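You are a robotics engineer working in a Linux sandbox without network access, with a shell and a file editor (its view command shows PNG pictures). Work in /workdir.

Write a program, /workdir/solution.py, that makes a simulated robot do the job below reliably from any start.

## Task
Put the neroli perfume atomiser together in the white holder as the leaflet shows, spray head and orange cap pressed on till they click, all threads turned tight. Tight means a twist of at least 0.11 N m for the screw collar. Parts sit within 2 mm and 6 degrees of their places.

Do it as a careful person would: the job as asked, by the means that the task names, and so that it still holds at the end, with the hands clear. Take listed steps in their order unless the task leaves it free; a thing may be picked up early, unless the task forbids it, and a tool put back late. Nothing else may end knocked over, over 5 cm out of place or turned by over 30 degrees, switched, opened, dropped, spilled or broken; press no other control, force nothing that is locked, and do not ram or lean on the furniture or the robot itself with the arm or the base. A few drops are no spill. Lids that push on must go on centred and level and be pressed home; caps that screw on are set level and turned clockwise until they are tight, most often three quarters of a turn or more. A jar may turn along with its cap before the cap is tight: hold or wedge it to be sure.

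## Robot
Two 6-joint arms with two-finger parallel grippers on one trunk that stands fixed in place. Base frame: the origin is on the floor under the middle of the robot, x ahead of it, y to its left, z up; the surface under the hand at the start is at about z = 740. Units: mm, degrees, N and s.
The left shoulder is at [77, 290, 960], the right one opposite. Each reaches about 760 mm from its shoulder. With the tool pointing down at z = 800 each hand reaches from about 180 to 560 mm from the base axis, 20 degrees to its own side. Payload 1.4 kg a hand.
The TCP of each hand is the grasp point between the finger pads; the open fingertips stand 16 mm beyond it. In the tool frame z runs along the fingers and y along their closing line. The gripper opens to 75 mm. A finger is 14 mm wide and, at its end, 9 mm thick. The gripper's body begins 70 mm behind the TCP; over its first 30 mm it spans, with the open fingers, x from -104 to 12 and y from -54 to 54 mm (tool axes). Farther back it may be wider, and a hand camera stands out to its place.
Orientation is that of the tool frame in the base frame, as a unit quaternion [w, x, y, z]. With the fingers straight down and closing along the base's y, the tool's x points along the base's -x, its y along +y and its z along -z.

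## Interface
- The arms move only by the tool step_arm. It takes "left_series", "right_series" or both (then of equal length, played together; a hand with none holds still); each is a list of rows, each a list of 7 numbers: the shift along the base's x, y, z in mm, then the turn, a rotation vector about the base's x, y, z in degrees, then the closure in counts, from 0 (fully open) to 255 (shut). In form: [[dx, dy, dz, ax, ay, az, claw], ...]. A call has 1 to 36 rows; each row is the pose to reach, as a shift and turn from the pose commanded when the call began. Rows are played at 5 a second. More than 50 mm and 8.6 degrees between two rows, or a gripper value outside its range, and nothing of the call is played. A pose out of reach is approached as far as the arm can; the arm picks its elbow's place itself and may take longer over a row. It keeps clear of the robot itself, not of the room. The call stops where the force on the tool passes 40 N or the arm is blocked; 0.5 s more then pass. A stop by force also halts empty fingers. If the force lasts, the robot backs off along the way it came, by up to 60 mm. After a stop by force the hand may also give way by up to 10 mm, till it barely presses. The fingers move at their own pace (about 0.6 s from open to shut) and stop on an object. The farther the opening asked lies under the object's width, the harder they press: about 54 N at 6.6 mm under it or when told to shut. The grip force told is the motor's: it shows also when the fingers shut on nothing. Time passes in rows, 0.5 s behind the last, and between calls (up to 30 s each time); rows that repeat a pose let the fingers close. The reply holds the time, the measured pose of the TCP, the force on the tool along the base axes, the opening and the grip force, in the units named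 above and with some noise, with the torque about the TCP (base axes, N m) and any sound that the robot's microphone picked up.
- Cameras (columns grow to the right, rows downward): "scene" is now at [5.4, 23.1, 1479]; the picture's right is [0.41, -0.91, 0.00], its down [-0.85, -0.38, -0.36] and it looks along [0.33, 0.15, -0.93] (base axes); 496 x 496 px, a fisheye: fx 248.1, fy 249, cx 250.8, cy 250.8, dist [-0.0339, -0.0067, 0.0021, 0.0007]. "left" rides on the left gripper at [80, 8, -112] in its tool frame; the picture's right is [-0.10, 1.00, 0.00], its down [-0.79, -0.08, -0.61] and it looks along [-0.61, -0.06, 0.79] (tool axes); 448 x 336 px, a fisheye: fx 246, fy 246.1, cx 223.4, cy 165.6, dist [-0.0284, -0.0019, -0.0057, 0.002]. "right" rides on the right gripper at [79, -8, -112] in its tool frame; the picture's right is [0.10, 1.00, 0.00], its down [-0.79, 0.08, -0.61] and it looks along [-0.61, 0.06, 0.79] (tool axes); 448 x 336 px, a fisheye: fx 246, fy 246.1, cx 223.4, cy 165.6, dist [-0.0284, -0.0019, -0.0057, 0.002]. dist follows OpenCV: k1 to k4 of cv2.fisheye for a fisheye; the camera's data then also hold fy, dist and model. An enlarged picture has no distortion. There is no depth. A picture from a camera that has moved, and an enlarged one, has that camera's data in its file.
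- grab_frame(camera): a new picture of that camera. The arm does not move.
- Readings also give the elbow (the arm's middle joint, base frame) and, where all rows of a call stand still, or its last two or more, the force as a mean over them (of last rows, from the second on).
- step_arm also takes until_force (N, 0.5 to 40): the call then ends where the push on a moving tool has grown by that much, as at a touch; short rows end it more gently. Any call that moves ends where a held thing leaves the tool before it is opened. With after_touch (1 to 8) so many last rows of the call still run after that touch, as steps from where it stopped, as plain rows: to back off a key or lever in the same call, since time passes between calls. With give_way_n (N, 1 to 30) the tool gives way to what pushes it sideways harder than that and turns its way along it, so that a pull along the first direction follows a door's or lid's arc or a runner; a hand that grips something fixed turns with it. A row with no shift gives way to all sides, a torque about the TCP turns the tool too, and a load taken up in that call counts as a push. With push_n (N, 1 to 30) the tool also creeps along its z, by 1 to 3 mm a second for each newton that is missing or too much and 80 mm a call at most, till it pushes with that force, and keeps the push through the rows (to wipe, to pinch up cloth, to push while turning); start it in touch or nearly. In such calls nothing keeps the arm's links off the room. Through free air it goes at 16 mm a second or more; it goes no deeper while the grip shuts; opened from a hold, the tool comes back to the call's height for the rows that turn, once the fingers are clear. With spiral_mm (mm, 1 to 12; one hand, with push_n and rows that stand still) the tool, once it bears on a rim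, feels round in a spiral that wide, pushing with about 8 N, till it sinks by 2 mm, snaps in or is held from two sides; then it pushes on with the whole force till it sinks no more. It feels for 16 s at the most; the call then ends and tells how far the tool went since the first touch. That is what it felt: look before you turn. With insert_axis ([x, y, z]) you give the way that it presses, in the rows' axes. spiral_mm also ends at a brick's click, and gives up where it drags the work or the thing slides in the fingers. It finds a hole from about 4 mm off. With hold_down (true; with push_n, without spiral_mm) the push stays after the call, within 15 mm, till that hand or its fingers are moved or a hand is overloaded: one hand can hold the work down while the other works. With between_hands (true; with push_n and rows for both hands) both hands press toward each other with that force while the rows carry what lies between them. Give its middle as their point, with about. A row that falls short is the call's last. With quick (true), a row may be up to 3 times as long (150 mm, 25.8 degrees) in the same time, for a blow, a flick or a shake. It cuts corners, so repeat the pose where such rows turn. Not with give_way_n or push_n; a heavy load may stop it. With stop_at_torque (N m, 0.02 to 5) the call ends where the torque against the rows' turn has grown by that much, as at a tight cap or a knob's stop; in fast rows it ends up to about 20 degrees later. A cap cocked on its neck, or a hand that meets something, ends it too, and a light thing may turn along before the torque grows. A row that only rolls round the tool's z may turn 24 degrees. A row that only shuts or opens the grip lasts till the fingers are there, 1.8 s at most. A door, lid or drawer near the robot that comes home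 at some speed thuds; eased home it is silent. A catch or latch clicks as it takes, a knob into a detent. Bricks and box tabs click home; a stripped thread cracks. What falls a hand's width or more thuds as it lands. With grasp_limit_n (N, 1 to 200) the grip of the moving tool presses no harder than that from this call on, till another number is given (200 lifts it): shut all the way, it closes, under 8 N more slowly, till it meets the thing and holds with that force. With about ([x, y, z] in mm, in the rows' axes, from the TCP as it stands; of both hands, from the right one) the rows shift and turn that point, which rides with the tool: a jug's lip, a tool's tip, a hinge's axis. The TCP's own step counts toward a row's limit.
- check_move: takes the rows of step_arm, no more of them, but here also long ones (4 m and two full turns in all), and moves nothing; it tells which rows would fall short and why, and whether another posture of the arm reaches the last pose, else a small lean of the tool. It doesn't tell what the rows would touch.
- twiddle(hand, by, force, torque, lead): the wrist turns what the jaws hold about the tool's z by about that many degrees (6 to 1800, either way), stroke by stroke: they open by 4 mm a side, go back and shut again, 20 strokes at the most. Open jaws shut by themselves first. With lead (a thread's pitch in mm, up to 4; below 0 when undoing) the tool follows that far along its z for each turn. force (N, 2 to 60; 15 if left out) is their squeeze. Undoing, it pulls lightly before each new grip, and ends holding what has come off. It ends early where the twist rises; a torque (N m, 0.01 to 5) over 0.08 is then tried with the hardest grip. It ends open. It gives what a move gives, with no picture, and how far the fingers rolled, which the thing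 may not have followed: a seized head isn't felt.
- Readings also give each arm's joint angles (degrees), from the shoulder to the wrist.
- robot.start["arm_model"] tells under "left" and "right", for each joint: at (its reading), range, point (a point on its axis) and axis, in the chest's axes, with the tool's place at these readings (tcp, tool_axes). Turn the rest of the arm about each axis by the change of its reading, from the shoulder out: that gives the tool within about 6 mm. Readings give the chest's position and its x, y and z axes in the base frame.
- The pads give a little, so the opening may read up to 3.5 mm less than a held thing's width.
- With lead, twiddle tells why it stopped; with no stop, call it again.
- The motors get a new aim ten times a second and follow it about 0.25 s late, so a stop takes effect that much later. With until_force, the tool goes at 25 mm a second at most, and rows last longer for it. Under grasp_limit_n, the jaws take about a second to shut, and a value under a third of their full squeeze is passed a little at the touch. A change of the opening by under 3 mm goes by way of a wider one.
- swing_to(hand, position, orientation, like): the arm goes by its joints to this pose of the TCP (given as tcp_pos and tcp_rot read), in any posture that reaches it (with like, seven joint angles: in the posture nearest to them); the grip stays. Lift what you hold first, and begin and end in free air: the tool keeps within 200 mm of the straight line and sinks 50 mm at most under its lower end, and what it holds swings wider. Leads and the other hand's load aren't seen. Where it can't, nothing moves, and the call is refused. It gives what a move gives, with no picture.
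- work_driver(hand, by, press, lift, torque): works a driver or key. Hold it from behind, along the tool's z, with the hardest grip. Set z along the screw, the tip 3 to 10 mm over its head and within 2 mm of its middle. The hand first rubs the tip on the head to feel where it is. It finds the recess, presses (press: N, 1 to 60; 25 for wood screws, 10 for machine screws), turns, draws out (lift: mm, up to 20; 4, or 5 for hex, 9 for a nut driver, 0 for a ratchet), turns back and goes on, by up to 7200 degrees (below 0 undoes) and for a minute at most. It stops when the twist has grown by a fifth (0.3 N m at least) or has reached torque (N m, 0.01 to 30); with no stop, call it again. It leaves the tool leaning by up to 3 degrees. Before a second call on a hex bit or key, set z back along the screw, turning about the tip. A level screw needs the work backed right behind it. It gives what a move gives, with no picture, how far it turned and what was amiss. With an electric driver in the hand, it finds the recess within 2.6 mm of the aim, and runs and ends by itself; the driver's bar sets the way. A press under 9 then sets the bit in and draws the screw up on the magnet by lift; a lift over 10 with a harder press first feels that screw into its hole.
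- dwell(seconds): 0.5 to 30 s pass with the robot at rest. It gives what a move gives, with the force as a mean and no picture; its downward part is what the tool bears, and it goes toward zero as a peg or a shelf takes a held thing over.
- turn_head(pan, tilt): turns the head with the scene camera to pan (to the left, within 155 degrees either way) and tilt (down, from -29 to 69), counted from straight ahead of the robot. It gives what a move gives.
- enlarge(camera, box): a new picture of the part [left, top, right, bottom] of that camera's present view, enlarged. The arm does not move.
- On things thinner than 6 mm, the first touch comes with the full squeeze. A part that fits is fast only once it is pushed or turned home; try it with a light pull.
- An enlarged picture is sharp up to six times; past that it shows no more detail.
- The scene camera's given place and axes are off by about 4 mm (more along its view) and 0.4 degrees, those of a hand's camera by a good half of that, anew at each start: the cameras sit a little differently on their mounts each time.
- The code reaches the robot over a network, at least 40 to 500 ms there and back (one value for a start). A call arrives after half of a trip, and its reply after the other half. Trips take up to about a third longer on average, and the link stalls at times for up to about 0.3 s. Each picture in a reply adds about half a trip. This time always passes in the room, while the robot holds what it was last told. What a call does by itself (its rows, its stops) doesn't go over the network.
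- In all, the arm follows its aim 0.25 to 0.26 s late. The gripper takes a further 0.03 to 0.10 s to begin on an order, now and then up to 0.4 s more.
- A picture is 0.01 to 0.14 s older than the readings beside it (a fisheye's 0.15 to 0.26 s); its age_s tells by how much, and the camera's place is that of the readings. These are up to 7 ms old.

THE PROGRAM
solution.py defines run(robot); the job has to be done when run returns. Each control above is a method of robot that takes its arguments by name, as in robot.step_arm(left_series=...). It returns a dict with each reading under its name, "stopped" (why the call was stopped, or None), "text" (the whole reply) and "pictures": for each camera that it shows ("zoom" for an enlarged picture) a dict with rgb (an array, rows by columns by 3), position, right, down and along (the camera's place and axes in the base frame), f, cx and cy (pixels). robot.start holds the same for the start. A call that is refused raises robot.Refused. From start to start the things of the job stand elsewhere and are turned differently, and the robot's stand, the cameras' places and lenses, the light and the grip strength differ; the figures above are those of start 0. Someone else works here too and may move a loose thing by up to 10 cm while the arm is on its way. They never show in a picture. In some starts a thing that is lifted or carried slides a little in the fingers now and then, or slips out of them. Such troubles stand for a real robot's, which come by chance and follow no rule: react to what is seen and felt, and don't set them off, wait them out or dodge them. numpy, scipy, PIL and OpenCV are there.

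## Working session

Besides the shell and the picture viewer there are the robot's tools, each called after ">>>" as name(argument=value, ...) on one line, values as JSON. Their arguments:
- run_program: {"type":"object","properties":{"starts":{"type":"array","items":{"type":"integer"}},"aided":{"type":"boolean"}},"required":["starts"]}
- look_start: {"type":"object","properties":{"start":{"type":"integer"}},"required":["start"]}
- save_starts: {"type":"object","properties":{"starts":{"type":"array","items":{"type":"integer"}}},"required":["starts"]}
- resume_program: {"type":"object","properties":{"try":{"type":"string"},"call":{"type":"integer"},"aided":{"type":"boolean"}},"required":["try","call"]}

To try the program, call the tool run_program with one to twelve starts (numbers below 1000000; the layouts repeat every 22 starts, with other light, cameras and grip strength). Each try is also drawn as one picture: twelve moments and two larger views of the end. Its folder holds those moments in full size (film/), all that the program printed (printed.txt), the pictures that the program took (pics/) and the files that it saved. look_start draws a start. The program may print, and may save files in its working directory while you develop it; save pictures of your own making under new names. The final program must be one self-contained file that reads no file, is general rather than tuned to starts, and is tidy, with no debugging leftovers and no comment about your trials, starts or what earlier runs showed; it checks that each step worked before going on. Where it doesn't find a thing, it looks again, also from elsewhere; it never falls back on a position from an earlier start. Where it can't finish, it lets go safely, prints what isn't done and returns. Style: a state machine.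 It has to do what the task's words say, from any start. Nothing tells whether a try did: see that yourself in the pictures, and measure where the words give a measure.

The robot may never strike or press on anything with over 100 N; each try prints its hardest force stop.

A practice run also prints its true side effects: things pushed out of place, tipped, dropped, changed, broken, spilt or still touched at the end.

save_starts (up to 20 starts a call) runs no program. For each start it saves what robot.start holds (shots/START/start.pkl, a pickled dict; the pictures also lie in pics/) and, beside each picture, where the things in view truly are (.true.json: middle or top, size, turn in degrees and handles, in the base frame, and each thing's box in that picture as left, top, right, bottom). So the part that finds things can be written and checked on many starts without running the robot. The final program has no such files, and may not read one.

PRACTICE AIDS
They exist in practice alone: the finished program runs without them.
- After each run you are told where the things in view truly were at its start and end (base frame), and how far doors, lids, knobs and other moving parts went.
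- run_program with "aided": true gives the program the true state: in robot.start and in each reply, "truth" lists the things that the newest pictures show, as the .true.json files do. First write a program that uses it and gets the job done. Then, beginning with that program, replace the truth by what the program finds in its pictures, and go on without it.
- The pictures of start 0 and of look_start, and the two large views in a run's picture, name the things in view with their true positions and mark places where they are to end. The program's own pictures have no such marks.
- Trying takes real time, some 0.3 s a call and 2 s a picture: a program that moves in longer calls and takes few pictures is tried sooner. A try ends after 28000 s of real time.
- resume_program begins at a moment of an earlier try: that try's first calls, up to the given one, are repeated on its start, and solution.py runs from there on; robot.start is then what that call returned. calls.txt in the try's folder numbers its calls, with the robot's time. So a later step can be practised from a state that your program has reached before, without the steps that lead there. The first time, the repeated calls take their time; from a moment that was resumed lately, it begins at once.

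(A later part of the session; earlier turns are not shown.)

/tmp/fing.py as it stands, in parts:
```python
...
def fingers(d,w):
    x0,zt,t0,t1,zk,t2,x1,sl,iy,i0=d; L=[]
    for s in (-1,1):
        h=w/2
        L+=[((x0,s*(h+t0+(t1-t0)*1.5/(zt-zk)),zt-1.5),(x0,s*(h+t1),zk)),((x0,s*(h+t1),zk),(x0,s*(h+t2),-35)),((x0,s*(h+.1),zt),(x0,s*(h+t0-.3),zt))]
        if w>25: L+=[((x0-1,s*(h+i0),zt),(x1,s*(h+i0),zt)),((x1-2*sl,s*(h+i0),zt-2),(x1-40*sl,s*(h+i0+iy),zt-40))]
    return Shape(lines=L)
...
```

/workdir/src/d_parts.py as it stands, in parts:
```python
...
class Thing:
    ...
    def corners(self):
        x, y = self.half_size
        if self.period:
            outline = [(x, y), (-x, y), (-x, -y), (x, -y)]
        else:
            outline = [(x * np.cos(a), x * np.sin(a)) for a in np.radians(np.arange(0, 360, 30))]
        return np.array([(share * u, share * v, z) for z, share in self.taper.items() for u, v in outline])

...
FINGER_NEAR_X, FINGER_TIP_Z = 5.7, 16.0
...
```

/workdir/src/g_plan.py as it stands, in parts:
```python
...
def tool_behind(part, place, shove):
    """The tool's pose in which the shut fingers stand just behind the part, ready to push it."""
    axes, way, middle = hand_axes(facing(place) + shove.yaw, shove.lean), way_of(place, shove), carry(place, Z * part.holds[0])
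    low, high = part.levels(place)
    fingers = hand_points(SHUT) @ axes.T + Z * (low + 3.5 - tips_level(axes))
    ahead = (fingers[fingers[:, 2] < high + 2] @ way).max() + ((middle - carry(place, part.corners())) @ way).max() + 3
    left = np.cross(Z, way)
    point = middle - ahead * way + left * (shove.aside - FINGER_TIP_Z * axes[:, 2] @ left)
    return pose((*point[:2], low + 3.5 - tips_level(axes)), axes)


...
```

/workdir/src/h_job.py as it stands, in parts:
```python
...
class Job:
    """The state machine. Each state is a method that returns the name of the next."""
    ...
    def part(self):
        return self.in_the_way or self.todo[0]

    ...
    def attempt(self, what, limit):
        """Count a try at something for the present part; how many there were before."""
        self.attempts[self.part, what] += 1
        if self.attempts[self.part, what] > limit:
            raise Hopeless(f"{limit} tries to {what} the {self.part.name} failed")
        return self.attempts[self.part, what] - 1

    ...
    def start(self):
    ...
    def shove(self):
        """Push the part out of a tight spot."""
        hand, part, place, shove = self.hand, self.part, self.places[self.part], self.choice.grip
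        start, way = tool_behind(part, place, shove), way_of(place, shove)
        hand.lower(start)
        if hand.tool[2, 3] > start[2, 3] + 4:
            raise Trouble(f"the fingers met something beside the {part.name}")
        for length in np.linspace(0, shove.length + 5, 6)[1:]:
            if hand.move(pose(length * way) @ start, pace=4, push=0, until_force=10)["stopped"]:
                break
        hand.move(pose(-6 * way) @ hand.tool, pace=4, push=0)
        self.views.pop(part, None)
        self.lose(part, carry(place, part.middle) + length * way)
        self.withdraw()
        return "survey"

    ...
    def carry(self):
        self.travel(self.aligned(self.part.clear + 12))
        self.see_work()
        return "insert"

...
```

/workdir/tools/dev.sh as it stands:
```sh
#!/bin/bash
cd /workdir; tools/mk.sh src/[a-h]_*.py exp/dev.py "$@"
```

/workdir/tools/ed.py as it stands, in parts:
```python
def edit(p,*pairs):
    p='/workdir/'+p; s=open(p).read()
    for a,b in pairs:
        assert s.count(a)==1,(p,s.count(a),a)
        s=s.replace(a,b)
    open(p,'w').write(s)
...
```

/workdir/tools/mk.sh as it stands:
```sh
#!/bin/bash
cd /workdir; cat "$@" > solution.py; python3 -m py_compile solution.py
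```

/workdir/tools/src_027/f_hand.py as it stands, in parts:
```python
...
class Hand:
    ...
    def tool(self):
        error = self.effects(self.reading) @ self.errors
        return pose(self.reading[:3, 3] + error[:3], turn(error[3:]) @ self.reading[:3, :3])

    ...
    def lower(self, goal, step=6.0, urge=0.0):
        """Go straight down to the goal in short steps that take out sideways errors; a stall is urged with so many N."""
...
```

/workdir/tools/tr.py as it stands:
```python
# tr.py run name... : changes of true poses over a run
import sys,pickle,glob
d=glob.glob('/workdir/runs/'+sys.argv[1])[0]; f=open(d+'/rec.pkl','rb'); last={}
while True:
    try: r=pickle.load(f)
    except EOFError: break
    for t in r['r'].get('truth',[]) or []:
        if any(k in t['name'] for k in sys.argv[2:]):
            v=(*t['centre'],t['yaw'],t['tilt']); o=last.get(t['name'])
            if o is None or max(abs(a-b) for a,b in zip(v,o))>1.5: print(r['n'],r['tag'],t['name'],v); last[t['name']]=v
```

```bash
cd /workdir; tools/py - <<'E'
from ed import *
edit('src/g_plan.py',
('''    ahead = (fingers[fingers[:, 2] < high + 2] @ way).max() + ((middle - carry(place, part.corners())) @ way).max() + 3
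    left = np.cross(Z, way)
    point = middle - ahead * way + left * (shove.aside - FINGER_TIP_Z * axes[:, 2] @ left)
''','''    fingers, left = fingers[fingers[:, 2] < high + 2], np.cross(Z, way)
    aside = shove.aside - FINGER_TIP_Z * axes[:, 2] @ left
    body = np.concatenate([share * (carry(place, part.corners()) - middle) for share in np.linspace(0, 1, 9)])
    across = body @ left - aside
    in_path = body[(across > (fingers @ left).min() - 3) & (across < (fingers @ left).max() + 3)]
    point = middle + aside * left - ((fingers @ way).max() - (in_path @ way).min(initial=0) + 3) * way
'''))
edit('src/h_job.py',
('''        hand.lower(start)
        if hand.tool[2, 3] > start[2, 3] + 4:
''','''        if self.attempt("shove", 12):
            hand.shunned.append(start)
        hand.lower(start)
        if hand.tool[2, 3] > start[2, 3] + 4:
'''))
E
cat tools/t_plan3.py; tools/dev.sh exp/r1.py; time tools/py tools/t_plan3.py 033:193:272 033:193:640
```

```text
from t_fits import *
import sys,time
g['log']=lambda *a:print('  ',*[np.round(x,1) if isinstance(x,float) else x for x in a])
for a in sys.argv[1:]:
    run,s,n=a.split(':'); d=f'/workdir/runs/{run}_start{s}'; g['_LAST']=[CAP,CAP,COLLAR,CAP,HEAD][int(s)%5]
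    f=min(glob.glob(d+'/ck_*_plan.pk'),key=lambda f:abs(int(f.split('ck_')[1].split('_')[0])-int(n)))
    job=g['restore'](f); job.take_up=lambda h:None; job.part in job.fallen and job.unmap(job.part); t0=time.time(); print(a,job.part.name,facing(job.places[job.part]).round()); job.plan(); print('  =>',job.choice.grip,job.in_the_way and job.in_the_way.name,f'{time.time()-t0:.0f}s')
033:193:272 pump 7.0
   plan (np.float64(181.13839007286805), 'left', Grip(yaw=0, lean=8, shallow=False, hold=0), np.float64(-121.80140948635182), np.float64(1.614687290493265), array([460., 140.])) tilt 83.6
   shove (np.float64(82.0464933412462), 'left', Shove(yaw=600, lean=0, way=330, aside=-4, length=48)) 139.6
  => Shove(yaw=600, lean=0, way=330, aside=-4, length=48) None 6s
033:193:640 pump 13.0
   plan (np.float64(181.2216332133536), 'left', Grip(yaw=0, lean=8, shallow=False, hold=0), np.float64(-121.80140948635182), np.float64(1.653684182963616), array([460., 140.])) tilt 83.7
   shove (np.float64(145.9005694921666), 'left', Shove(yaw=270, lean=0, way=0, aside=-4, length=22)) 139.7
  => Grip(yaw=0, lean=8, shallow=False, hold=0) None 5s
real	0m12.577s
user	0m12.157s
sys	0m0.434s
```

```bash
cd /workdir; cat > exp/r8.py <<'E'

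if _start not in (193,303):
    Job.carry=_carry; Job.survey=_survey
E
tools/dev.sh exp/r4.py exp/r8.py
```

```text
(no output)
```

>>> run_program(starts=[193,303,209,210,211,212,213,214,215,217], aided=true)

```text
start 193: the program ran to its end; ended at 1165 s after 779 calls; force stops 0; side effects: none; picture: runs/034_start193/film.png
truly, at the start (base frame, mm): neroli flask middle [484.0, -99.0, 780.0], turned -37.0 degrees; spray pump middle [541.0, 171.0, 797.0], turned -69.0 degrees; screw collar middle [472.0, 58.0, 748.0], turned 37.0 degrees; perfume overcap middle [590.0, -52.0, 761.0], turned -128.0 degrees; orange lipstick refill middle [486.0, 344.0, 779.0], turned -90.0 degrees; red lipstick refill middle [486.0, 296.0, 779.0], turned -90.0 degrees; purple lipstick refill middle [534.0, 344.0, 779.0], turned -90.0 degrees; refill holder middle [510.0, 320.0, 754.0], turned -90.0 degrees; black tester stand middle [520.0, 640.0, 753.0], turned -90.0 degrees; pink lipstick refill middle [534.0, 296.0, 779.0], turned -90.0 degrees
truly, at the end (base frame, mm): neroli flask middle [520.0, 24.0, 788.0], turned -90.0 degrees; spray pump middle [582.0, 286.0, 745.0], turned -179.0 degrees; screw collar middle [472.0, 58.0, 748.0], turned 37.0 degrees; spray head middle [606.0, 193.0, 747.0], turned 26.0 degrees; perfume overcap middle [590.0, -52.0, 761.0], turned -128.0 degrees; orange lipstick refill middle [485.0, 344.0, 779.0], turned -90.0 degrees; refill holder middle [509.0, 320.0, 754.0], turned -90.0 degrees; purple lipstick refill middle [533.0, 344.0, 779.0], turned -90.0 degrees; pink lipstick refill middle [533.0, 296.0, 779.0], turned -90.0 degrees
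DROP flask
51 carry the flask slipped in the fingers
DROP pump
260 carry the pump slipped in the fingers
295 grasp the fingers met something beside the pump
331 grasp the fingers met something beside the pump
370 grasp the fingers met something beside the pump
406 grasp the fingers met something beside the pump
447 grasp the fingers didn't close on the pump
480 grasp the fingers met something beside the pump
519 grasp the fingers didn't close on the pump
553 grasp the fingers met something beside the pump
590 grasp the fingers met something beside the pump
629 grasp the fingers met something beside the pump
664 grasp the fingers met something beside the pump
698 grasp the fingers met something beside the pump
734 grasp the fingers met something beside the pump
769 grasp the fingers met something beside the pump
769 regain 14 tries to recover the pump failed
Not done: still to be fitted are the pump, the collar, the spray head, the orange cap.

start 303: the program ran to its end; ended at 747 s after 574 calls; force stops 0; side effects: none; picture: runs/034_start303/film.png
truly, at the start (base frame, mm): neroli flask middle [484.0, -99.0, 780.0], turned -37.0 degrees; spray pump middle [541.0, 171.0, 797.0], turned -69.0 degrees; screw collar middle [472.0, 58.0, 748.0], turned 37.0 degrees; spray head middle [574.0, 242.0, 747.0], turned 109.0 degrees; perfume overcap middle [590.0, -52.0, 761.0], turned -128.0 degrees; orange lipstick refill middle [486.0, 344.0, 779.0], turned -90.0 degrees; red lipstick refill middle [486.0, 296.0, 779.0], turned -90.0 degrees; purple lipstick refill middle [534.0, 344.0, 779.0], turned -90.0 degrees; refill holder middle [510.0, 320.0, 754.0], turned -90.0 degrees; black tester stand middle [520.0, 640.0, 753.0], turned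 -90.0 degrees; pink lipstick refill middle [534.0, 296.0, 779.0], turned -90.0 degrees
truly, at the end (base frame, mm): neroli flask middle [520.0, 25.0, 788.0], turned 90.0 degrees; spray pump middle [537.0, -60.0, 745.0], turned 127.0 degrees; screw collar middle [472.0, 58.0, 748.0], turned 37.0 degrees; spray head middle [574.0, 242.0, 747.0], turned 109.0 degrees; perfume overcap middle [591.0, -52.0, 761.0], turned -129.0 degrees; red lipstick refill middle [486.0, 296.0, 779.0], turned -90.0 degrees; purple lipstick refill middle [534.0, 344.0, 779.0], turned -90.0 degrees; refill holder middle [510.0, 320.0, 754.0], turned -90.0 degrees
DROP flask
54 carry the flask slipped in the fingers
DROP pump
221 carry the pump slipped in the fingers
254 set_down the pump slipped in the fingers
288 grasp the pump slipped in the fingers
431 insert the right hand met something on its way
448 insert the right hand met something on its way
450 regain the right hand met something on its way
475 insert the right hand met something on its way
477 regain the right hand met something on its way
489 carry the holder isn't seen
501 carry the holder isn't seen
510 carry the holder isn't seen
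522 carry the holder isn't seen
526 regain 6 tries to carry the pump failed
Not done: still to be fitted are the pump, the collar, the spray head, the orange cap.

start 209: the program ran to its end; ended at 572 s after 430 calls; force stops 0; side effects: none; picture: runs/034_start209/film.png
truly, at the start (base frame, mm): neroli flask middle [527.0, -97.0, 780.0], turned 42.0 degrees; spray pump middle [475.0, 158.0, 797.0], turned -85.0 degrees; screw collar middle [405.0, -62.0, 748.0], turned -25.0 degrees; spray head middle [400.0, 9.0, 747.0], turned 146.0 degrees; perfume overcap middle [575.0, 60.0, 761.0], turned 112.0 degrees; pump holder middle [475.0, 158.0, 781.0], turned -85.0 degrees; red lipstick refill middle [436.0, 296.0, 779.0], turned -90.0 degrees; pink lipstick refill middle [484.0, 296.0, 779.0], turned -90.0 degrees; orange lipstick refill middle [436.0, 344.0, 779.0], turned -90.0 degrees; refill holder middle [460.0, 320.0, 754.0], turned -90.0 degrees; purple lipstick refill middle [484.0, 344.0, 779.0], turned -90.0 degrees; cream header sign middle [580.0, 290.0, 795.0], turned -90.0 degrees; slotted sign holder middle [580.0, 290.0, 749.0], turned -90.0 degrees
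truly, at the end (base frame, mm): neroli flask middle [470.0, 25.0, 788.0], turned 90.0 degrees; spray pump middle [471.0, 25.0, 804.0], turned -106.0 degrees; screw collar middle [470.0, 25.0, 826.0], turned -13.0 degrees; spray head middle [471.0, 25.0, 849.0], turned 111.0 degrees; perfume overcap middle [470.0, 25.0, 842.0], turned 89.0 degrees; orange lipstick refill middle [436.0, 344.0, 779.0], turned -90.0 degrees; red lipstick refill middle [436.0, 296.0, 779.0], turned -90.0 degrees; purple lipstick refill middle [484.0, 344.0, 779.0], turned -90.0 degrees; refill holder middle [460.0, 320.0, 754.0], turned -90.0 degrees; pink lipstick refill middle [484.0, 296.0, 779.0], turned -90.0 degrees; black tester stand middle [470.0, 640.0, 753.0], turned -90.0 degrees; pump holder middle [476.0, 158.0, 781.0], turned -85.0 degrees; cream header sign middle [580.0, 290.0, 795.0], turned -90.0 degrees
The collar is tight at 0.30 N m.
The spray head has clicked.
The orange cap has clicked.
Done: the atomiser is put together.

start 210: the program ran to its end; ended at 719 s after 537 calls; force stops 0; side effects: none; picture: runs/034_start210/film.png
truly, at the start (base frame, mm): neroli flask middle [613.0, -7.0, 780.0], turned 94.0 degrees; spray pump middle [556.0, 160.0, 797.0], turned -93.0 degrees; screw collar middle [454.0, -183.0, 748.0], turned 135.0 degrees; spray head middle [540.0, 39.0, 747.0], turned -53.0 degrees; perfume overcap middle [547.0, 91.0, 761.0], turned -71.0 degrees; orange lipstick refill middle [436.0, 344.0, 779.0], turned -90.0 degrees; red lipstick refill middle [436.0, 296.0, 779.0], turned -90.0 degrees; purple lipstick refill middle [484.0, 344.0, 779.0], turned -90.0 degrees; refill holder middle [460.0, 320.0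, 754.0], turned -90.0 degrees; black tester stand middle [470.0, 640.0, 753.0], turned -90.0 degrees; pink lipstick refill middle [484.0, 296.0, 779.0], turned -90.0 degrees; cream header sign middle [580.0, 290.0, 795.0], turned -90.0 degrees; pump holder middle [556.0, 160.0, 781.0], turned -93.0 degrees; slotted sign holder middle [580.0, 290.0, 749.0], turned -90.0 degrees
truly, at the end (base frame, mm): neroli flask middle [470.0, 25.0, 788.0], turned 90.0 degrees; spray pump middle [470.0, 25.0, 804.0], turned -112.0 degrees; screw collar middle [470.0, 25.0, 826.0], turned 160.0 degrees; spray head middle [470.0, 25.0, 849.0], turned -15.0 degrees; perfume overcap middle [470.0, 25.0, 842.0], turned -94.0 degrees; orange lipstick refill middle [436.0, 344.0, 779.0], turned -90.0 degrees; refill holder middle [460.0, 320.0, 754.0], turned -90.0 degrees; black tester stand middle [470.0, 640.0, 753.0], turned -90.0 degrees; cream header sign middle [580.0, 290.0, 795.0], turned -90.0 degrees
The collar is tight at 0.25 N m.
The spray head has clicked.
The orange cap has clicked.
Done: the atomiser is put together.

start 211: the program ran to its end; ended at 528 s after 426 calls; force stops 0; side effects: none; picture: runs/034_start211/film.png
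truly, at the start (base frame, mm): neroli flask middle [323.0, -377.0, 780.0], turned 78.0 degrees; spray pump middle [572.0, -376.0, 797.0], turned -120.0 degrees; screw collar middle [483.0, -105.0, 748.0], turned 105.0 degrees; spray head middle [408.0, -234.0, 747.0], turned 54.0 degrees; perfume overcap middle [506.0, -499.0, 761.0], turned 157.0 degrees; pump holder middle [572.0, -376.0, 781.0], turned -120.0 degrees; red lipstick refill middle [659.0, -99.0, 779.0], turned -135.0 degrees
truly, at the end (base frame, mm): neroli flask middle [491.0, -315.0, 788.0], turned 44.0 degrees; screw collar middle [491.0, -315.0, 826.0], turned 102.0 degrees; spray head middle [491.0, -315.0, 849.0], turned 41.0 degrees; perfume overcap middle [491.0, -315.0, 842.0], turned 125.0 degrees; supply carton middle [269.0, -813.0, 785.0], turned -131.0 degrees
158 approach the collar isn't where it was seen
The collar is tight at 0.22 N m.
The spray head has clicked.
The orange cap has clicked.
Done: the atomiser is put together.

start 212: the program ran to its end; ended at 512 s after 388 calls; force stops 0; side effects: none; picture: runs/034_start212/film.png
truly, at the start (base frame, mm): neroli flask middle [471.0, -157.0, 780.0], turned 43.0 degrees; spray pump middle [527.0, -194.0, 797.0], turned -131.0 degrees; screw collar middle [404.0, -412.0, 748.0], turned 46.0 degrees; spray head middle [496.0, -317.0, 747.0], turned 75.0 degrees; perfume overcap middle [551.0, -290.0, 761.0], turned 103.0 degrees; pump holder middle [527.0, -194.0, 781.0], turned -131.0 degrees; leaflet middle [667.0, -452.0, 873.0], turned -134.0 degrees
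truly, at the end (base frame, mm): neroli flask middle [456.0, -279.0, 788.0], turned 44.0 degrees; spray pump middle [456.0, -279.0, 804.0], turned -139.0 degrees; screw collar middle [456.0, -279.0, 826.0], turned 70.0 degrees; perfume overcap middle [456.0, -279.0, 842.0], turned 79.0 degrees; supply carton middle [233.0, -778.0, 785.0], turned -131.0 degrees
The collar is tight at 0.21 N m.
The spray head has clicked.
The orange cap has clicked.
Done: the atomiser is put together.

start 213: the program ran to its end; ended at 636 s after 369 calls; force stops 0; side effects: none; picture: runs/034_start213/film.png
truly, at the start (base frame, mm): neroli flask middle [570.0, 7.0, 780.0], turned 35.0 degrees; spray pump middle [513.0, 84.0, 797.0], turned -98.0 degrees; screw collar middle [449.0, -155.0, 748.0], turned -73.0 degrees; spray head middle [546.0, -220.0, 747.0], turned 30.0 degrees; perfume overcap middle [605.0, -64.0, 761.0], turned -16.0 degrees; pump holder middle [513.0, 84.0, 781.0], turned -98.0 degrees; red lipstick refill middle [436.0, 246.0, 779.0], turned -90.0 degrees; pink lipstick refill middle [484.0, 246.0, 779.0], turned -90.0 degrees; orange lipstick refill middle [436.0, 294.0, 779.0], turned -90.0 degrees; refill holder middle [460.0, 270.0, 754.0], turned -90.0 degrees; purple lipstick refill middle [484.0, 294.0, 779.0], turned -90.0 degrees; cream header sign middle [580.0, 240.0, 795.0], turned -90.0 degrees; slotted sign holder middle [580.0, 240.0, 749.0], turned -90.0 degrees
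truly, at the end (base frame, mm): neroli flask middle [470.0, -25.0, 788.0], turned 90.0 degrees; spray pump middle [471.0, -25.0, 804.0], turned -107.0 degrees; screw collar middle [470.0, -25.0, 826.0], turned -62.0 degrees; perfume overcap middle [470.0, -25.0, 842.0], turned -4.0 degrees; orange lipstick refill middle [436.0, 294.0, 779.0], turned -90.0 degrees; red lipstick refill middle [436.0, 246.0, 779.0], turned -90.0 degrees; purple lipstick refill middle [484.0, 294.0, 779.0], turned -90.0 degrees; refill holder middle [460.0, 270.0, 754.0], turned -90.0 degrees; pink lipstick refill middle [484.0, 246.0, 779.0], turned -90.0 degrees; black tester stand middle [470.0, 590.0, 753.0], turned -90.0 degrees
The collar is tight at 0.21 N m.
The spray head has clicked.
The orange cap has clicked.
Done: the atomiser is put together.

start 214: the program ran to its end; ended at 558 s after 465 calls; force stops 0; side effects: none; picture: runs/034_start214/film.png
truly, at the start (base frame, mm): neroli flask middle [425.0, -421.0, 780.0], turned 61.0 degrees; screw collar middle [279.0, -409.0, 748.0], turned -52.0 degrees; spray head middle [459.0, -369.0, 747.0], turned 54.0 degrees; perfume overcap middle [411.0, -333.0, 761.0], turned -172.0 degrees; supply carton middle [163.0, -778.0, 785.0], turned -131.0 degrees; pump holder middle [477.0, -225.0, 781.0], turned -148.0 degrees; red lipstick refill middle [553.0, -64.0, 779.0], turned -135.0 degrees; orange lipstick refill middle [587.0, -30.0, 779.0], turned -135.0 degrees; pink lipstick refill middle [587.0, -98.0, 779.0], turned -135.0 degrees; refill holder middle [587.0, -64.0, 754.0], turned -135.0 degrees; purple lipstick refill middle [621.0, -64.0, 779.0], turned -135.0 degrees; supply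 carton middle [354.0, -856.0, 795.0], turned -141.0 degrees; cream header sign middle [651.0, -170.0, 795.0], turned -135.0 degrees
truly, at the end (base frame, mm): neroli flask middle [385.0, -279.0, 788.0], turned 44.0 degrees; screw collar middle [385.0, -279.0, 826.0], turned 12.0 degrees; spray head middle [385.0, -280.0, 849.0], turned 135.0 degrees; perfume overcap middle [385.0, -279.0, 842.0], turned -136.0 degrees; supply carton middle [163.0, -778.0, 785.0], turned -131.0 degrees
The collar is tight at 0.23 N m.
334 approach the spray head isn't where it was seen
The spray head has clicked.
The orange cap has clicked.
Done: the atomiser is put together.

start 215: the program ran to its end; ended at 729 s after 572 calls; force stops 0; side effects: none; picture: runs/034_start215/film.png
truly, at the start (base frame, mm): neroli flask middle [484.0, -99.0, 780.0], turned -37.0 degrees; spray pump middle [541.0, 171.0, 797.0], turned -69.0 degrees; screw collar middle [472.0, 58.0, 748.0], turned 37.0 degrees; spray head middle [574.0, 242.0, 747.0], turned 109.0 degrees; perfume overcap middle [590.0, -52.0, 761.0], turned -128.0 degrees; red lipstick refill middle [486.0, 296.0, 779.0], turned -90.0 degrees; orange lipstick refill middle [486.0, 344.0, 779.0], turned -90.0 degrees; pump holder middle [541.0, 171.0, 781.0], turned -69.0 degrees; pink lipstick refill middle [534.0, 296.0, 779.0], turned -90.0 degrees; refill holder middle [510.0, 320.0, 754.0], turned -90.0 degrees; purple lipstick refill middle [534.0, 344.0, 779.0], turned -90.0 degrees; cream header sign middle [630.0, 290.0, 795.0], turned -90.0 degrees; slotted sign holder middle [630.0, 290.0, 749.0], turned -90.0 degrees
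truly, at the end (base frame, mm): neroli flask middle [520.0, 25.0, 788.0], turned -90.0 degrees; spray pump middle [519.0, 24.0, 804.0], turned -92.0 degrees; screw collar middle [520.0, 25.0, 826.0], turned 15.0 degrees; spray head middle [519.0, 24.0, 849.0], turned 67.0 degrees; perfume overcap middle [520.0, 25.0, 842.0], turned -117.0 degrees; red lipstick refill middle [486.0, 296.0, 779.0], turned -90.0 degrees; refill holder middle [510.0, 320.0, 754.0], turned -90.0 degrees; pink lipstick refill middle [534.0, 296.0, 779.0], turned -90.0 degrees
The collar is tight at 0.30 N m.
The spray head has clicked.
The orange cap has clicked.
Done: the atomiser is put together.

start 217: the program ran to its end; ended at 538 s after 401 calls; force stops 0; side effects: none; picture: runs/034_start217/film.png
truly, at the start (base frame, mm): neroli flask middle [401.0, -182.0, 780.0], turned 12.0 degrees; spray pump middle [592.0, -372.0, 797.0], turned -152.0 degrees; screw collar middle [389.0, -512.0, 748.0], turned 1.0 degrees; perfume overcap middle [400.0, -422.0, 761.0], turned -59.0 degrees; pump holder middle [592.0, -372.0, 781.0], turned -152.0 degrees; red lipstick refill middle [659.0, -99.0, 779.0], turned -135.0 degrees
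truly, at the end (base frame, mm): neroli flask middle [491.0, -315.0, 788.0], turned -136.0 degrees; spray pump middle [491.0, -315.0, 804.0], turned -137.0 degrees; screw collar middle [491.0, -315.0, 826.0], turned 43.0 degrees; perfume overcap middle [491.0, -315.0, 842.0], turned -34.0 degrees; supply carton middle [269.0, -813.0, 785.0], turned -131.0 degrees
The collar is tight at 0.21 N m.
278 set_down the spray head slipped in the fingers
The spray head has clicked.
The orange cap has clicked.
Done: the atomiser is put together.
```

```bash
cd /workdir; tools/py tools/nar.py 034_start303 215 530 | cut -c1-230 | head -60; tools/py tools/tr.py 034_start303 "spray pump" | cut -c1-100 | awk 'NR>8' | tail -42
```

```text
carry@215 | DROP pump [482.1 166 954.1] 0.00
   TROUBLE the pump slipped in the fingers
regain@221 survey@224. | 236 loc (([448.8 141.7 748.3]) 30 104) 0.70 ([429 141 745] -83 84)
   236 likeliest of 8 in 1 views (([451.8 143.6 748.5]) 33 85)
plan@236 | plan (33.3 'right' G(0 45 hold=0) 87.9 39.5 ([420. -20])) tilt 84.5
   shove (4.7 'left' Shove(yaw=270 15 way=90 aside=0 length=22)) 1.1
approach@237 | 240 loc (([445  140.3 748.1]) 33 88) 0.68 ([429 141 745] -83 84)
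   240 likeliest of 2 in 2 views (([452.1 144.8 748.2]) 33 86)
grasp@245 set_down@253 | TROUBLE the pump slipped in the fingers
regain@254 survey@259. | 272 loc (([446.3 129.3 749.9]) 26 83) 0.95 ([422 130 745] -65 84)
   272 likeliest of 1 in 1 views (([447.1 129.5 748.6]) 26 84)
plan@272 | plan (45.2 'left' G(0 22 hold=0) 55 16.5 ([380. -20])) tilt 84.5
   shove (4.6 'left' Shove(yaw=270 0 way=0 aside=0 length=22)) 1.7
approach@273 | 275 loc (([443.9 129.7 752.6]) 26 81) 0.87 ([422 130 745] -65 84)
   275 likeliest of 3 in 2 views (([443.2 129.4 753.5]) 26 81)
grasp@281 | TROUBLE the pump slipped in the fingers
regain@288 survey@295. | 307 loc (([443.3 131.3 749.1]) 27 84) 0.95 ([419 132 745] -65 84)
   307 likeliest of 2 in 1 views (([444  131.6 748.6]) 27 84)
plan@307 | plan (184.8 'left' G(0 51 hold=0) -91.6 45.4 ([420. -20])) tilt 84.4
   shove (6.2 'left' Shove(yaw=270 0 way=0 aside=0 length=22)) 3.6
approach@308 | 310 loc (([439.4 128.2 748.2]) 26 86) 0.66 ([419 132 745] -65 84)
   310 likeliest of 2 in 2 views (([444.6 130.6 748.6]) 26 84)
grasp@316 set_down@323 | set down (738.6 754.6) 87.6
survey@340 | 346 loc (([421.3 -22.5 748.3]) -91 86) 0.67 ([423 19 745] 175 84)
   346 likeliest of 2 in 1 views (([421.3 -22.5 748.2]) -91 86)
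plan@353 | plan (27.7 'right' G(180 51 hold=0) 280 -35 None) tilt 86
approach@354 | 357 loc (([417  -23.6 748.9]) -95 84) 0.55 ([423 19 745] 175 84)
   357 likeliest of 9 in 2 views (([416.9 -25.5 749.8]) -93 84)
grasp@363 carry@371 insert@383 judge@414 | inserted 21.4 [19 -9.7 83.2 -9 16.2 10.4] pump [-30.5 102.8]
back_off@417 insert@420 | TROUBLE the right hand met something on its way
regain@431 carry@436 insert@440 | TROUBLE the right hand met something on its way
regain@448 | TROUBLE the right hand met something on its way
regain@450 carry@453 insert@463 | TROUBLE the right hand met something on its way
regain@475 | TROUBLE the right hand met something on its way
regain@477 carry@480 | TROUBLE the holder isn't seen
regain@489 carry@493 | TROUBLE the holder isn't seen
regain@501 carry@505 | TROUBLE the holder isn't seen
regain@510 carry@514 | TROUBLE the holder isn't seen
regain@522 | TROUBLE 6 tries to carry the pump failed
give_up@526 put_aside@526 set_down@526 | set down (740.8 808.9) 138.3

519 carry spray pump (503.0, 10.0, 881.0, -3.0, 5)
520 carry spray pump (508.0, 12.0, 881.0, -3.0, 5)
523 regain spray pump (509.0, 14.0, 881.0, -3.0, 5)
525 regain spray pump (510.0, 14.0, 898.0, -3.0, 5)
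526 regain spray pump (508.0, 14.0, 911.0, -3.0, 5)
527 set_down spray pump (509.0, 6.0, 915.0, 3.0, 14)
528 set_down spray pump (507.0, 3.0, 912.0, 3.0, 16)
529 set_down spray pump (507.0, 2.0, 921.0, 4.0, 18)
530 set_down spray pump (505.0, -1.0, 920.0, 5.0, 20)
531 set_down spray pump (503.0, -4.0, 921.0, 5.0, 22)
532 set_down spray pump (501.0, -7.0, 920.0, 6.0, 24)
533 set_down spray pump (500.0, -10.0, 922.0, 7.0, 26)
534 set_down spray pump (499.0, -12.0, 924.0, 8.0, 29)
536 set_down spray pump (496.0, -14.0, 925.0, 9.0, 32)
537 set_down spray pump (494.0, -16.0, 925.0, 10.0, 33)
538 set_down spray pump (492.0, -17.0, 923.0, 11.0, 35)
539 set_down spray pump (490.0, -18.0, 921.0, 13.0, 37)
540 set_down spray pump (489.0, -19.0, 916.0, 14.0, 38)
541 set_down spray pump (487.0, -20.0, 913.0, 15.0, 39)
542 set_down spray pump (486.0, -22.0, 910.0, 16.0, 41)
543 set_down spray pump (484.0, -22.0, 909.0, 18.0, 43)
544 set_down spray pump (483.0, -24.0, 907.0, 19.0, 44)
545 set_down spray pump (481.0, -26.0, 902.0, 20.0, 46)
546 set_down spray pump (480.0, -27.0, 901.0, 22.0, 48)
547 set_down spray pump (479.0, -29.0, 900.0, 24.0, 50)
548 set_down spray pump (478.0, -29.0, 900.0, 26.0, 52)
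549 set_down spray pump (477.0, -32.0, 897.0, 29.0, 55)
550 set_down spray pump (475.0, -33.0, 894.0, 30.0, 56)
551 set_down spray pump (475.0, -35.0, 893.0, 33.0, 59)
552 set_down spray pump (476.0, -37.0, 892.0, 37.0, 62)
553 set_down spray pump (475.0, -37.0, 892.0, 39.0, 65)
554 set_down spray pump (519.0, -75.0, 808.0, 124.0, 141)
555 set_down spray pump (519.0, -78.0, 800.0, 125.0, 139)
557 set_down spray pump (521.0, -76.0, 797.0, 126.0, 139)
558 set_down spray pump (520.0, -77.0, 792.0, 126.0, 139)
559 set_down spray pump (522.0, -76.0, 789.0, 126.0, 139)
560 set_down spray pump (522.0, -76.0, 784.0, 126.0, 139)
561 set_down spray pump (523.0, -76.0, 781.0, 126.0, 139)
562 set_down spray pump (523.0, -76.0, 778.0, 126.0, 139)
563 set_down spray pump (523.0, -76.0, 775.0, 126.0, 139)
564 set_down spray pump (525.0, -75.0, 775.0, 126.0, 140)
566 set_down spray pump (537.0, -60.0, 745.0, 127.0, 84)
```

```bash
cd /workdir; tools/lg.sh 034_start303 363 432 | cut -c1-175 | awk 'NR<26 || NR%3==0' | head -60;  tools/py tools/tr.py 034_start303 "spray pump" | cut -c1-100 | awk '$1>360 && $1<432 && NR%3==0' | head -22; cat src/c_arm.py | sed -n 1,90p
```

```text
 363 r 1x[4.9 3. 0.9 0.3 -0.6 -0.4 153.] -> [418.1 -21.9 780.1] F[-1. -0.3 -0.1] T[0.0, 0.0, -0.01] w29.8 g0.1
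== 363 grasp pump t=1121 rss=328 cpu=132
 364 r 2x[-2.9 0.4 -7.3 -0.1 0.4 0.1 153.] {uf: 12} -> [417.4 -20.6 773.3] F[-0.2 0.2 1.5] T[-0.04, 0.0, 0.03] w29.8 g0.0
 365 r 2x[-0.5 -0.6 -7.3 -0. 0. 0. 153.] {uf: 12} -> [418.5 -21.6 765.7] F[0.1 0. 0.4] T[0.0, 0.02, -0.01] w29.8 g0.0
 366 r 2x[-0.7 0.2 -7.8 0. 0.1 0.1 153.] {uf: 12} -> [418.1 -20.9 758.2] F[-0.3 -0.6 1.2] T[0.0, 0.02, 0.0] w29.8 g0.1
 367 r 1x[-0.1 0. -3.4 -0. 0. -0. 153.] {uf: 12} -> [418.1 -21.4 755.8] F[0.3 -1.4 1.9] T[-0.02, 0.02, 0.05] w29.8 g0.4
at grasp [0.4 -1.7 0.3 0.4 -0.2 -0.2]
 368 r 3x[0. 0. 0. 0. 0. 0. 255.] {'grasp_limit_n': 30} -> [417.2 -20.3 755.9] F[0.5 -0.3 1.4] T[0.02, 0.03, 0.02] w10.2 g29.7
 369 r 2x[1.7 1.2 13.7 0.4 -0.3 0. 255.] -> [416.6 -21.2 762.5] F[0.8 0.2 -0.5] T[0.01, 0.02, 0.01] w10.2 g30.2
 370 r 2x[0.3 0.7 6.5 0.1 -0.1 0. 255.] -> [416.5 -20.7 769.1] F[-0.5 -0.4 -0.6] T[0.0, -0.01, 0.02] w10.2 g29.2
 371 fit pump s=0.74 n=173 d=[-0.1 0.2 2.4 0.1 0.3 -0.] sig=[2.9 0.9 2.9 1.2 4. 1.2] f=1330 dist=158
== 371 carry pump t=1131 rss=328 cpu=132
 372 r 13x[-0. -2.3 171.6 0.2 -0.2 -0.2 255.] -> [417.8 -22.3 938.9] F[0. 0.5 -0.8] T[0.0, -0.02, -0.02] w10.2 g29.1
 373 r 24x[58.1 18.6 -5.2 -32.4 53.5 -99. 255.] -> [459. -7.4 943.5] F[0.7 0.1 1.1] T[-0.02, 0.04, 0.02] w10.4 g30.8 right hand out of reach, approached as far as the arm can:
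 374 r 22x[47.4 12.9 -2.1 30.3 40.4 -82.5 255.] -> [458.3 -9.6 935.3] F[1.3 1.9 0.] T[0.01, 0.03, 0.06] w10.4 g30.6 right hand out of reach, approached as far as the arm can: 
 375 r 21x[48. 15. 6.1 30.2 38.8 -81.1 255.] -> [457.7 -9.5 938.8] F[-1.4 -0.3 -0.7] T[0.02, -0.01, 0.01] w10.4 g30.7 right hand out of reach, approached as far as the arm can
 376 r 21x[69.2 28.6 -12. 30.2 38.2 -79.3 255.] -> [458.9 -10.8 937.9] F[0.2 0.3 0.2] T[0.02, -0.02, 0.02] w10.4 g30.3 right hand out of reach, approached as far as the arm ca
 377 r 20x[67.9 29.9 -11.1 30.2 37.4 -77.4 255.] -> [458.7 -12.2 933.1] F[-0.9 0.6 0.5] T[0.0, -0.01, 0.04] w10.4 g31.0 right hand out of reach, approached as far as the arm c
 378 r 20x[68. 31.3 -6.3 29.7 36. -75.7 255.] -> [458.9 -13.6 928.7] F[0.8 0.8 0.1] T[-0.01, -0.06, 0.01] w10.4 g30.9 right hand out of reach, approached as far as the arm can
 379 r 19x[67.8 32.7 -1.9 29.8 35. -73.9 255.] -> [459. -14. 928.2] F[0.2 0.3 0.4] T[-0.01, 0.01, 0.04] w10.4 g30.6 right hand out of reach, approached as far as the arm can: 
 380 r 19x[67.7 33.1 -1.4 29.4 34.7 -73.2 255.] -> [458.4 -14.9 923.7] F[2.2 1.6 -0.2] T[0.03, 0.02, 0.05] w10.4 g30.8 right hand out of reach, approached as far as the arm ca
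 381 r 19x[68.2 33.9 3.2 29.2 33.6 -72.2 255.] -> [459.2 -15.5 926.5] F[-0.6 0.8 -0.1] T[-0.01, -0.01, 0.02] w10.4 g30.2 right hand out of reach, approached as far as the arm 
 382 fit white holder s=0.82 n=613 d=[-3. 2.4 0.4 0.3 0.2 -0.2] sig=[2.8 3.2 1.8 0.5 0.6 0.5] f=1084 dist=309
 383 fit pump s=0.73 n=199 d=[-0.2 -0.2 -2.9 0.3 1. -0.] sig=[2.9 0.9 2.9 1.2 4. 1.2] f=1330 dist=156
== 383 insert pump t=1159 rss=328 cpu=134
 385 r 19x[65.3 33.5 0.4 29.6 33.5 -70.3 255.] -> [458.9 -17.2 918.9] F[1.2 1.1 -0.6] T[0.0, 0.03, -0.02] w10.4 g30.3 right hand out of reach, approached as far as the arm can
 388 r 19x[65.8 35.6 -4.5 28.9 31.3 -67.2 255.] {uf: 12} -> [458.5 -18.9 913.7] F[2.8 1.5 0.5] T[-0.02, 0.01, 0.0] w10.4 g30.6 right hand out of reach, approached as far as th
 391 r 19x[64.8 38.1 -4.4 28.1 28.9 -63.5 255.] {uf: 12} -> [459.3 -19.9 907.7] F[-3.1 -2.1 0.6] T[0.01, -0.02, 0.01] w10.4 g30.5 right hand out of reach, approached as far as
 394 r 19x[63.1 39.2 -4.3 26.6 26.4 -59.2 255.] {uf: 12} -> [463.3 -20.8 899.5] F[-0.9 -0.1 0.1] T[-0.01, 0.0, -0.01] w10.4 g30.5 right hand out of reach, approached as far as
 397 r 18x[58.1 38.7 -4.3 25. 23.2 -52.6 255.] {uf: 12} -> [469.5 -20.2 892.6] F[0.1 -0.8 0.8] T[-0.02, -0.03, 0.03] w10.4 g30.7 right hand out of reach, approached as far as 
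 400 r 17x[51.8 40.3 -4.2 22.9 20.1 -45.9 255.] {uf: 12} -> [475.5 -20.2 884.9] F[-0.1 0.2 0.1] T[0.02, -0.02, 0.0] w10.4 g30.6 right hand out of reach, approached as far as t
 403 r 10x[42.2 35.1 -9. 19.4 16. -36.4 255.] -> [489.2 -11.8 875.] F[0.5 0.3 -0.5] T[-0.07, -0.03, 0.04] w10.4 g30.6 right hand out of reach, approached as far as the arm can
hover [-36.8 31.2 87.1 -11.8 16.9 39.3]
 408 r 3x[1.1 8.7 7.9 1.2 -1.7 0.7 255.] -> [523.1 11.8 860.6] F[-6.2 -7.1 0.3] T[-0.16, 0.06, -0.04] w10.4 g30.3
 411 r 3x[-0.7 -6.5 -8.3 -1.8 1. -0.6 255.] {uf: 12} -> [527.5 28.9 862.1] F[0.2 -1.4 1.5] T[-0.1, 0.02, 0.01] w10.4 g30.1
 414 r 2x[5.3 14.3 8.3 3.2 -2.7 1. 255.] -> [529.2 51.2 868.1] F[-1. 0.8 -0.2] T[-0.02, -0.01, 0.02] w10.4 g30.3
 416 fit pump s=0.32 n=179 d=[2.3 0.1 -2. 0.1 7.3 -0.] sig=[3. 0.9 2.9 1.2 4. 1.2] f=1330 dist=159
== 417 back_off pump t=1232 rss=328 cpu=137
 420 r 6x[-0.2 -12.9 28.3 -2.6 1.8 -1.5 255.] -> [527.2 77.1 929.3] F[-1.3 -0.8 -0.6] T[0.02, 0.01, -0.02] w10.4 g30.4
 422 r 1x[0.1 -1.8 1.1 -0.2 -0.1 -0.1 255.] -> [522.7 28.8 921.7] F[-1.5 0.1 -0.4] T[0.0, 0.01, -0.01] w10.4 g30.8
 425 r 2x[0.1 0.1 -6.7 0. 0. 0. 255.] {uf: 12} -> [524.1 28.9 904.4] F[-0.2 -0.4 -0.2] T[-0.01, 0.02, 0.01] w10.4 g30.2
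 428 r 2x[0.1 0. -3.8 -0. -0. -0. 255.] {uf: 12} -> [523.7 30.8 895.] F[3.2 -1. 1.3] T[-0.13, 0.02, 0.01] w10.4 g30.7
 431 r 4x[-2.5 -4.5 -17.3 -2.8 1. -0.3 255.] -> [526.2 34.1 888.6] F[0.7 0.8 5.8] T[-0.09, 0.05, 0.0] w10.4 g30.1
 432 r 2x[4.2 6.3 21.8 3.9 -1. 0.4 255.] -> [526.9 34.9 890.5] F[-0.4 -0.9 2.5] T[-0.04, 0.04, -0.03] w10.4 g30.8
370 grasp spray pump (422.0, 20.0, 758.0, 175.0, 84)
374 carry spray pump (484.0, -6.0, 897.0, 89.0, 45)
377 carry spray pump (484.0, -11.0, 895.0, 83.0, 44)
381 carry spray pump (483.0, -16.0, 888.0, 78.0, 42)
386 insert spray pump (481.0, -20.0, 878.0, 74.0, 40)
389 insert spray pump (480.0, -22.0, 871.0, 70.0, 38)
393 insert spray pump (480.0, -25.0, 859.0, 64.0, 36)
396 insert spray pump (483.0, -26.0, 849.0, 57.0, 33)
399 insert spray pump (487.0, -27.0, 843.0, 49.0, 30)
402 insert spray pump (493.0, -21.0, 835.0, 38.0, 25)
407 insert spray pump (518.0, 7.0, 815.0, -5.0, 7)
410 insert spray pump (530.0, 11.0, 824.0, -4.0, 34)
413 insert spray pump (532.0, 16.0, 827.0, -3.0, 41)
419 back_off spray pump (537.0, 78.0, 857.0, -1.0, 35)
423 insert spray pump (520.0, 26.0, 876.0, -5.0, 22)
426 insert spray pump (520.0, 26.0, 859.0, -5.0, 22)
431 insert spray pump (524.0, 29.0, 854.0, -5.0, 27)
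# ---------------------------------------------------------------- the arm's geometry

SIDES = {"left": 1, "right": -1}
UPPER_ARM, FOREARM, WRIST_LINK, HAND_LENGTH, TCP_OFFSET = 264.0, 252.2, 74.0, 166.3, 44.0
FOREARM_KINK = 13.76
# The plate that the arms stand on, with the margin that they keep from it.
PLATE_FRONT, PLATE_HALF_WIDTH, PLATE_TOP = 182.0, 450.0, 866.0
FINGERS_DOWN = np.diag([-1.0, 1.0, -1.0])


def arm_base(side):
    return np.array([60.0, 300.0 * SIDES[side], 960.0])


def hand_axes(yaw, lean=0.0):
    """Fingers down with the camera on the near side, leaning away from it by lean degrees."""
    return turn(Z * yaw) @ turn(-Y * lean) @ FINGERS_DOWN


def posture(side, tool):
    """The arm's joints for a tool pose: their points and axes, and the room left to the nearest limit."""
    base = arm_base(side)
    x_axis, z_axis = tool[:3, 0], tool[:3, 2]
    wrist = tool[:3, 3] - HAND_LENGTH * z_axis - TCP_OFFSET * x_axis
    out = unit((wrist - base) * (1, 1, 0))
    across = np.cross(Z, out)
    link = unit(z_axis - (z_axis @ across) * across + 1e-9)
    shoulder, hinge = base + 20 * out, wrist - WRIST_LINK * link
    span = np.linalg.norm(hinge - shoulder)
    bend = np.arccos(np.clip((span ** 2 - UPPER_ARM ** 2 - FOREARM ** 2) / (2 * UPPER_ARM * FOREARM), -1, 1))
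    upper = (np.arctan2((hinge - shoulder) @ out, (hinge - shoulder)[2])
             - np.arctan2(FOREARM * np.sin(bend), UPPER_ARM + FOREARM * np.cos(bend)))
    elbow = shoulder + UPPER_ARM * (np.sin(upper) * out + np.cos(upper) * Z)
    swivel = np.cross(across, link)
    pitch = wrap(np.degrees(np.arctan2(link @ out, link[2]) - upper - bend) - FOREARM_KINK)
    sideways = np.degrees(np.arcsin(np.clip(z_axis @ across, -1, 1)))
    roll = np.degrees(np.arctan2(np.cross(swivel, x_axis) @ z_axis, swivel @ x_axis))
    room = min(UPPER_ARM + FOREARM - span, span - 120, 2 * (88 - abs(pitch)), 88 - abs(sideways), 112 - abs(roll))
    return (np.array([base, shoulder, elbow, hinge, wrist, wrist]),
            np.array([Z, across, across, across, swivel, z_axis]), room)


def eased(side, tool, then=lambda tool: tool):
    """The pose that follows from this one, tipped to or from the arm's base and drawn in as far as the arm needs."""
    out = unit((tool[:3, 3] - arm_base(side)) * (1, 1, 0))
    options = []
    for tip, pull in sorted(itertools.product(range(-36, 37, 6), range(0, 121, 12)), key=lambda pair: np.hypot(2 * pair[0], pair[1])):
        tipped = about(tool[:3, 3], turn(np.cross(out, Z) * tip)) @ tool
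        if not tip or angle_between(tipped[:3, 2], -Z) < 50:
            options.append(pose(-pull * out) @ then(tipped))
            if posture(side, options[-1])[2] > 10:
                break
    return max(options, key=lambda option: posture(side, option)[2])


def way_up(side, tool, height):
    """Two poses that lead up from this one: straight as far as the arm reaches, and then eased to the full height."""
    straight = itertools.takewhile(lambda rise: posture(side, raised(tool, rise))[2] > 4, np.linspace(0, height, 9))
    rise = max(straight, default=0)
    return [raised(tool, rise), raised(tool, rise) if rise == height else eased(side, raised(tool, height))]


def arm_blocks(side, tool):
    """Convex blocks that hold the arm's links and its hand, as their corners."""
    cube = 60 * np.array(list(itertools.product((-1, 1), repeat=3)))
    points = [arm_base(side) - 80 * Z, *posture(side, tool)[0][1:5], *carry(tool, [(-50, 0, -80), (50, 0, -100), (0, 0, -25)])]
    return [np.r_[a + cube, b + cube] for a, b in zip(points, points[1:])]


def joint_effects(side, tool):
    """Shift (mm) and turn (degrees) of the tool for one degree of each joint, as columns."""
    points, axes, _ = posture(side, tool)
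    return np.r_[np.radians(np.cross(axes, tool[:3, 3] - points)).T, axes.T]


def with_joints_turned(side, tool, angles):
    points, axes, _ = posture(side, tool)
    for point, axis, angle in zip(points[::-1], axes[::-1], angles[::-1]):
        tool = about(point, turn(axis * angle)) @ tool
    return tool


def joint_turns(joints, start, end):
    """The turns of the joints, with these effects, that lead from one pose to another nearby."""
    change = np.r_[end[:3, 3] - start[:3, 3], turn_vector(end[:3, :3] @ start[:3, :3].T)]
    return np.linalg.solve(joints.T @ joints + 0.01 * np.eye(6), joints.T @ change)
```

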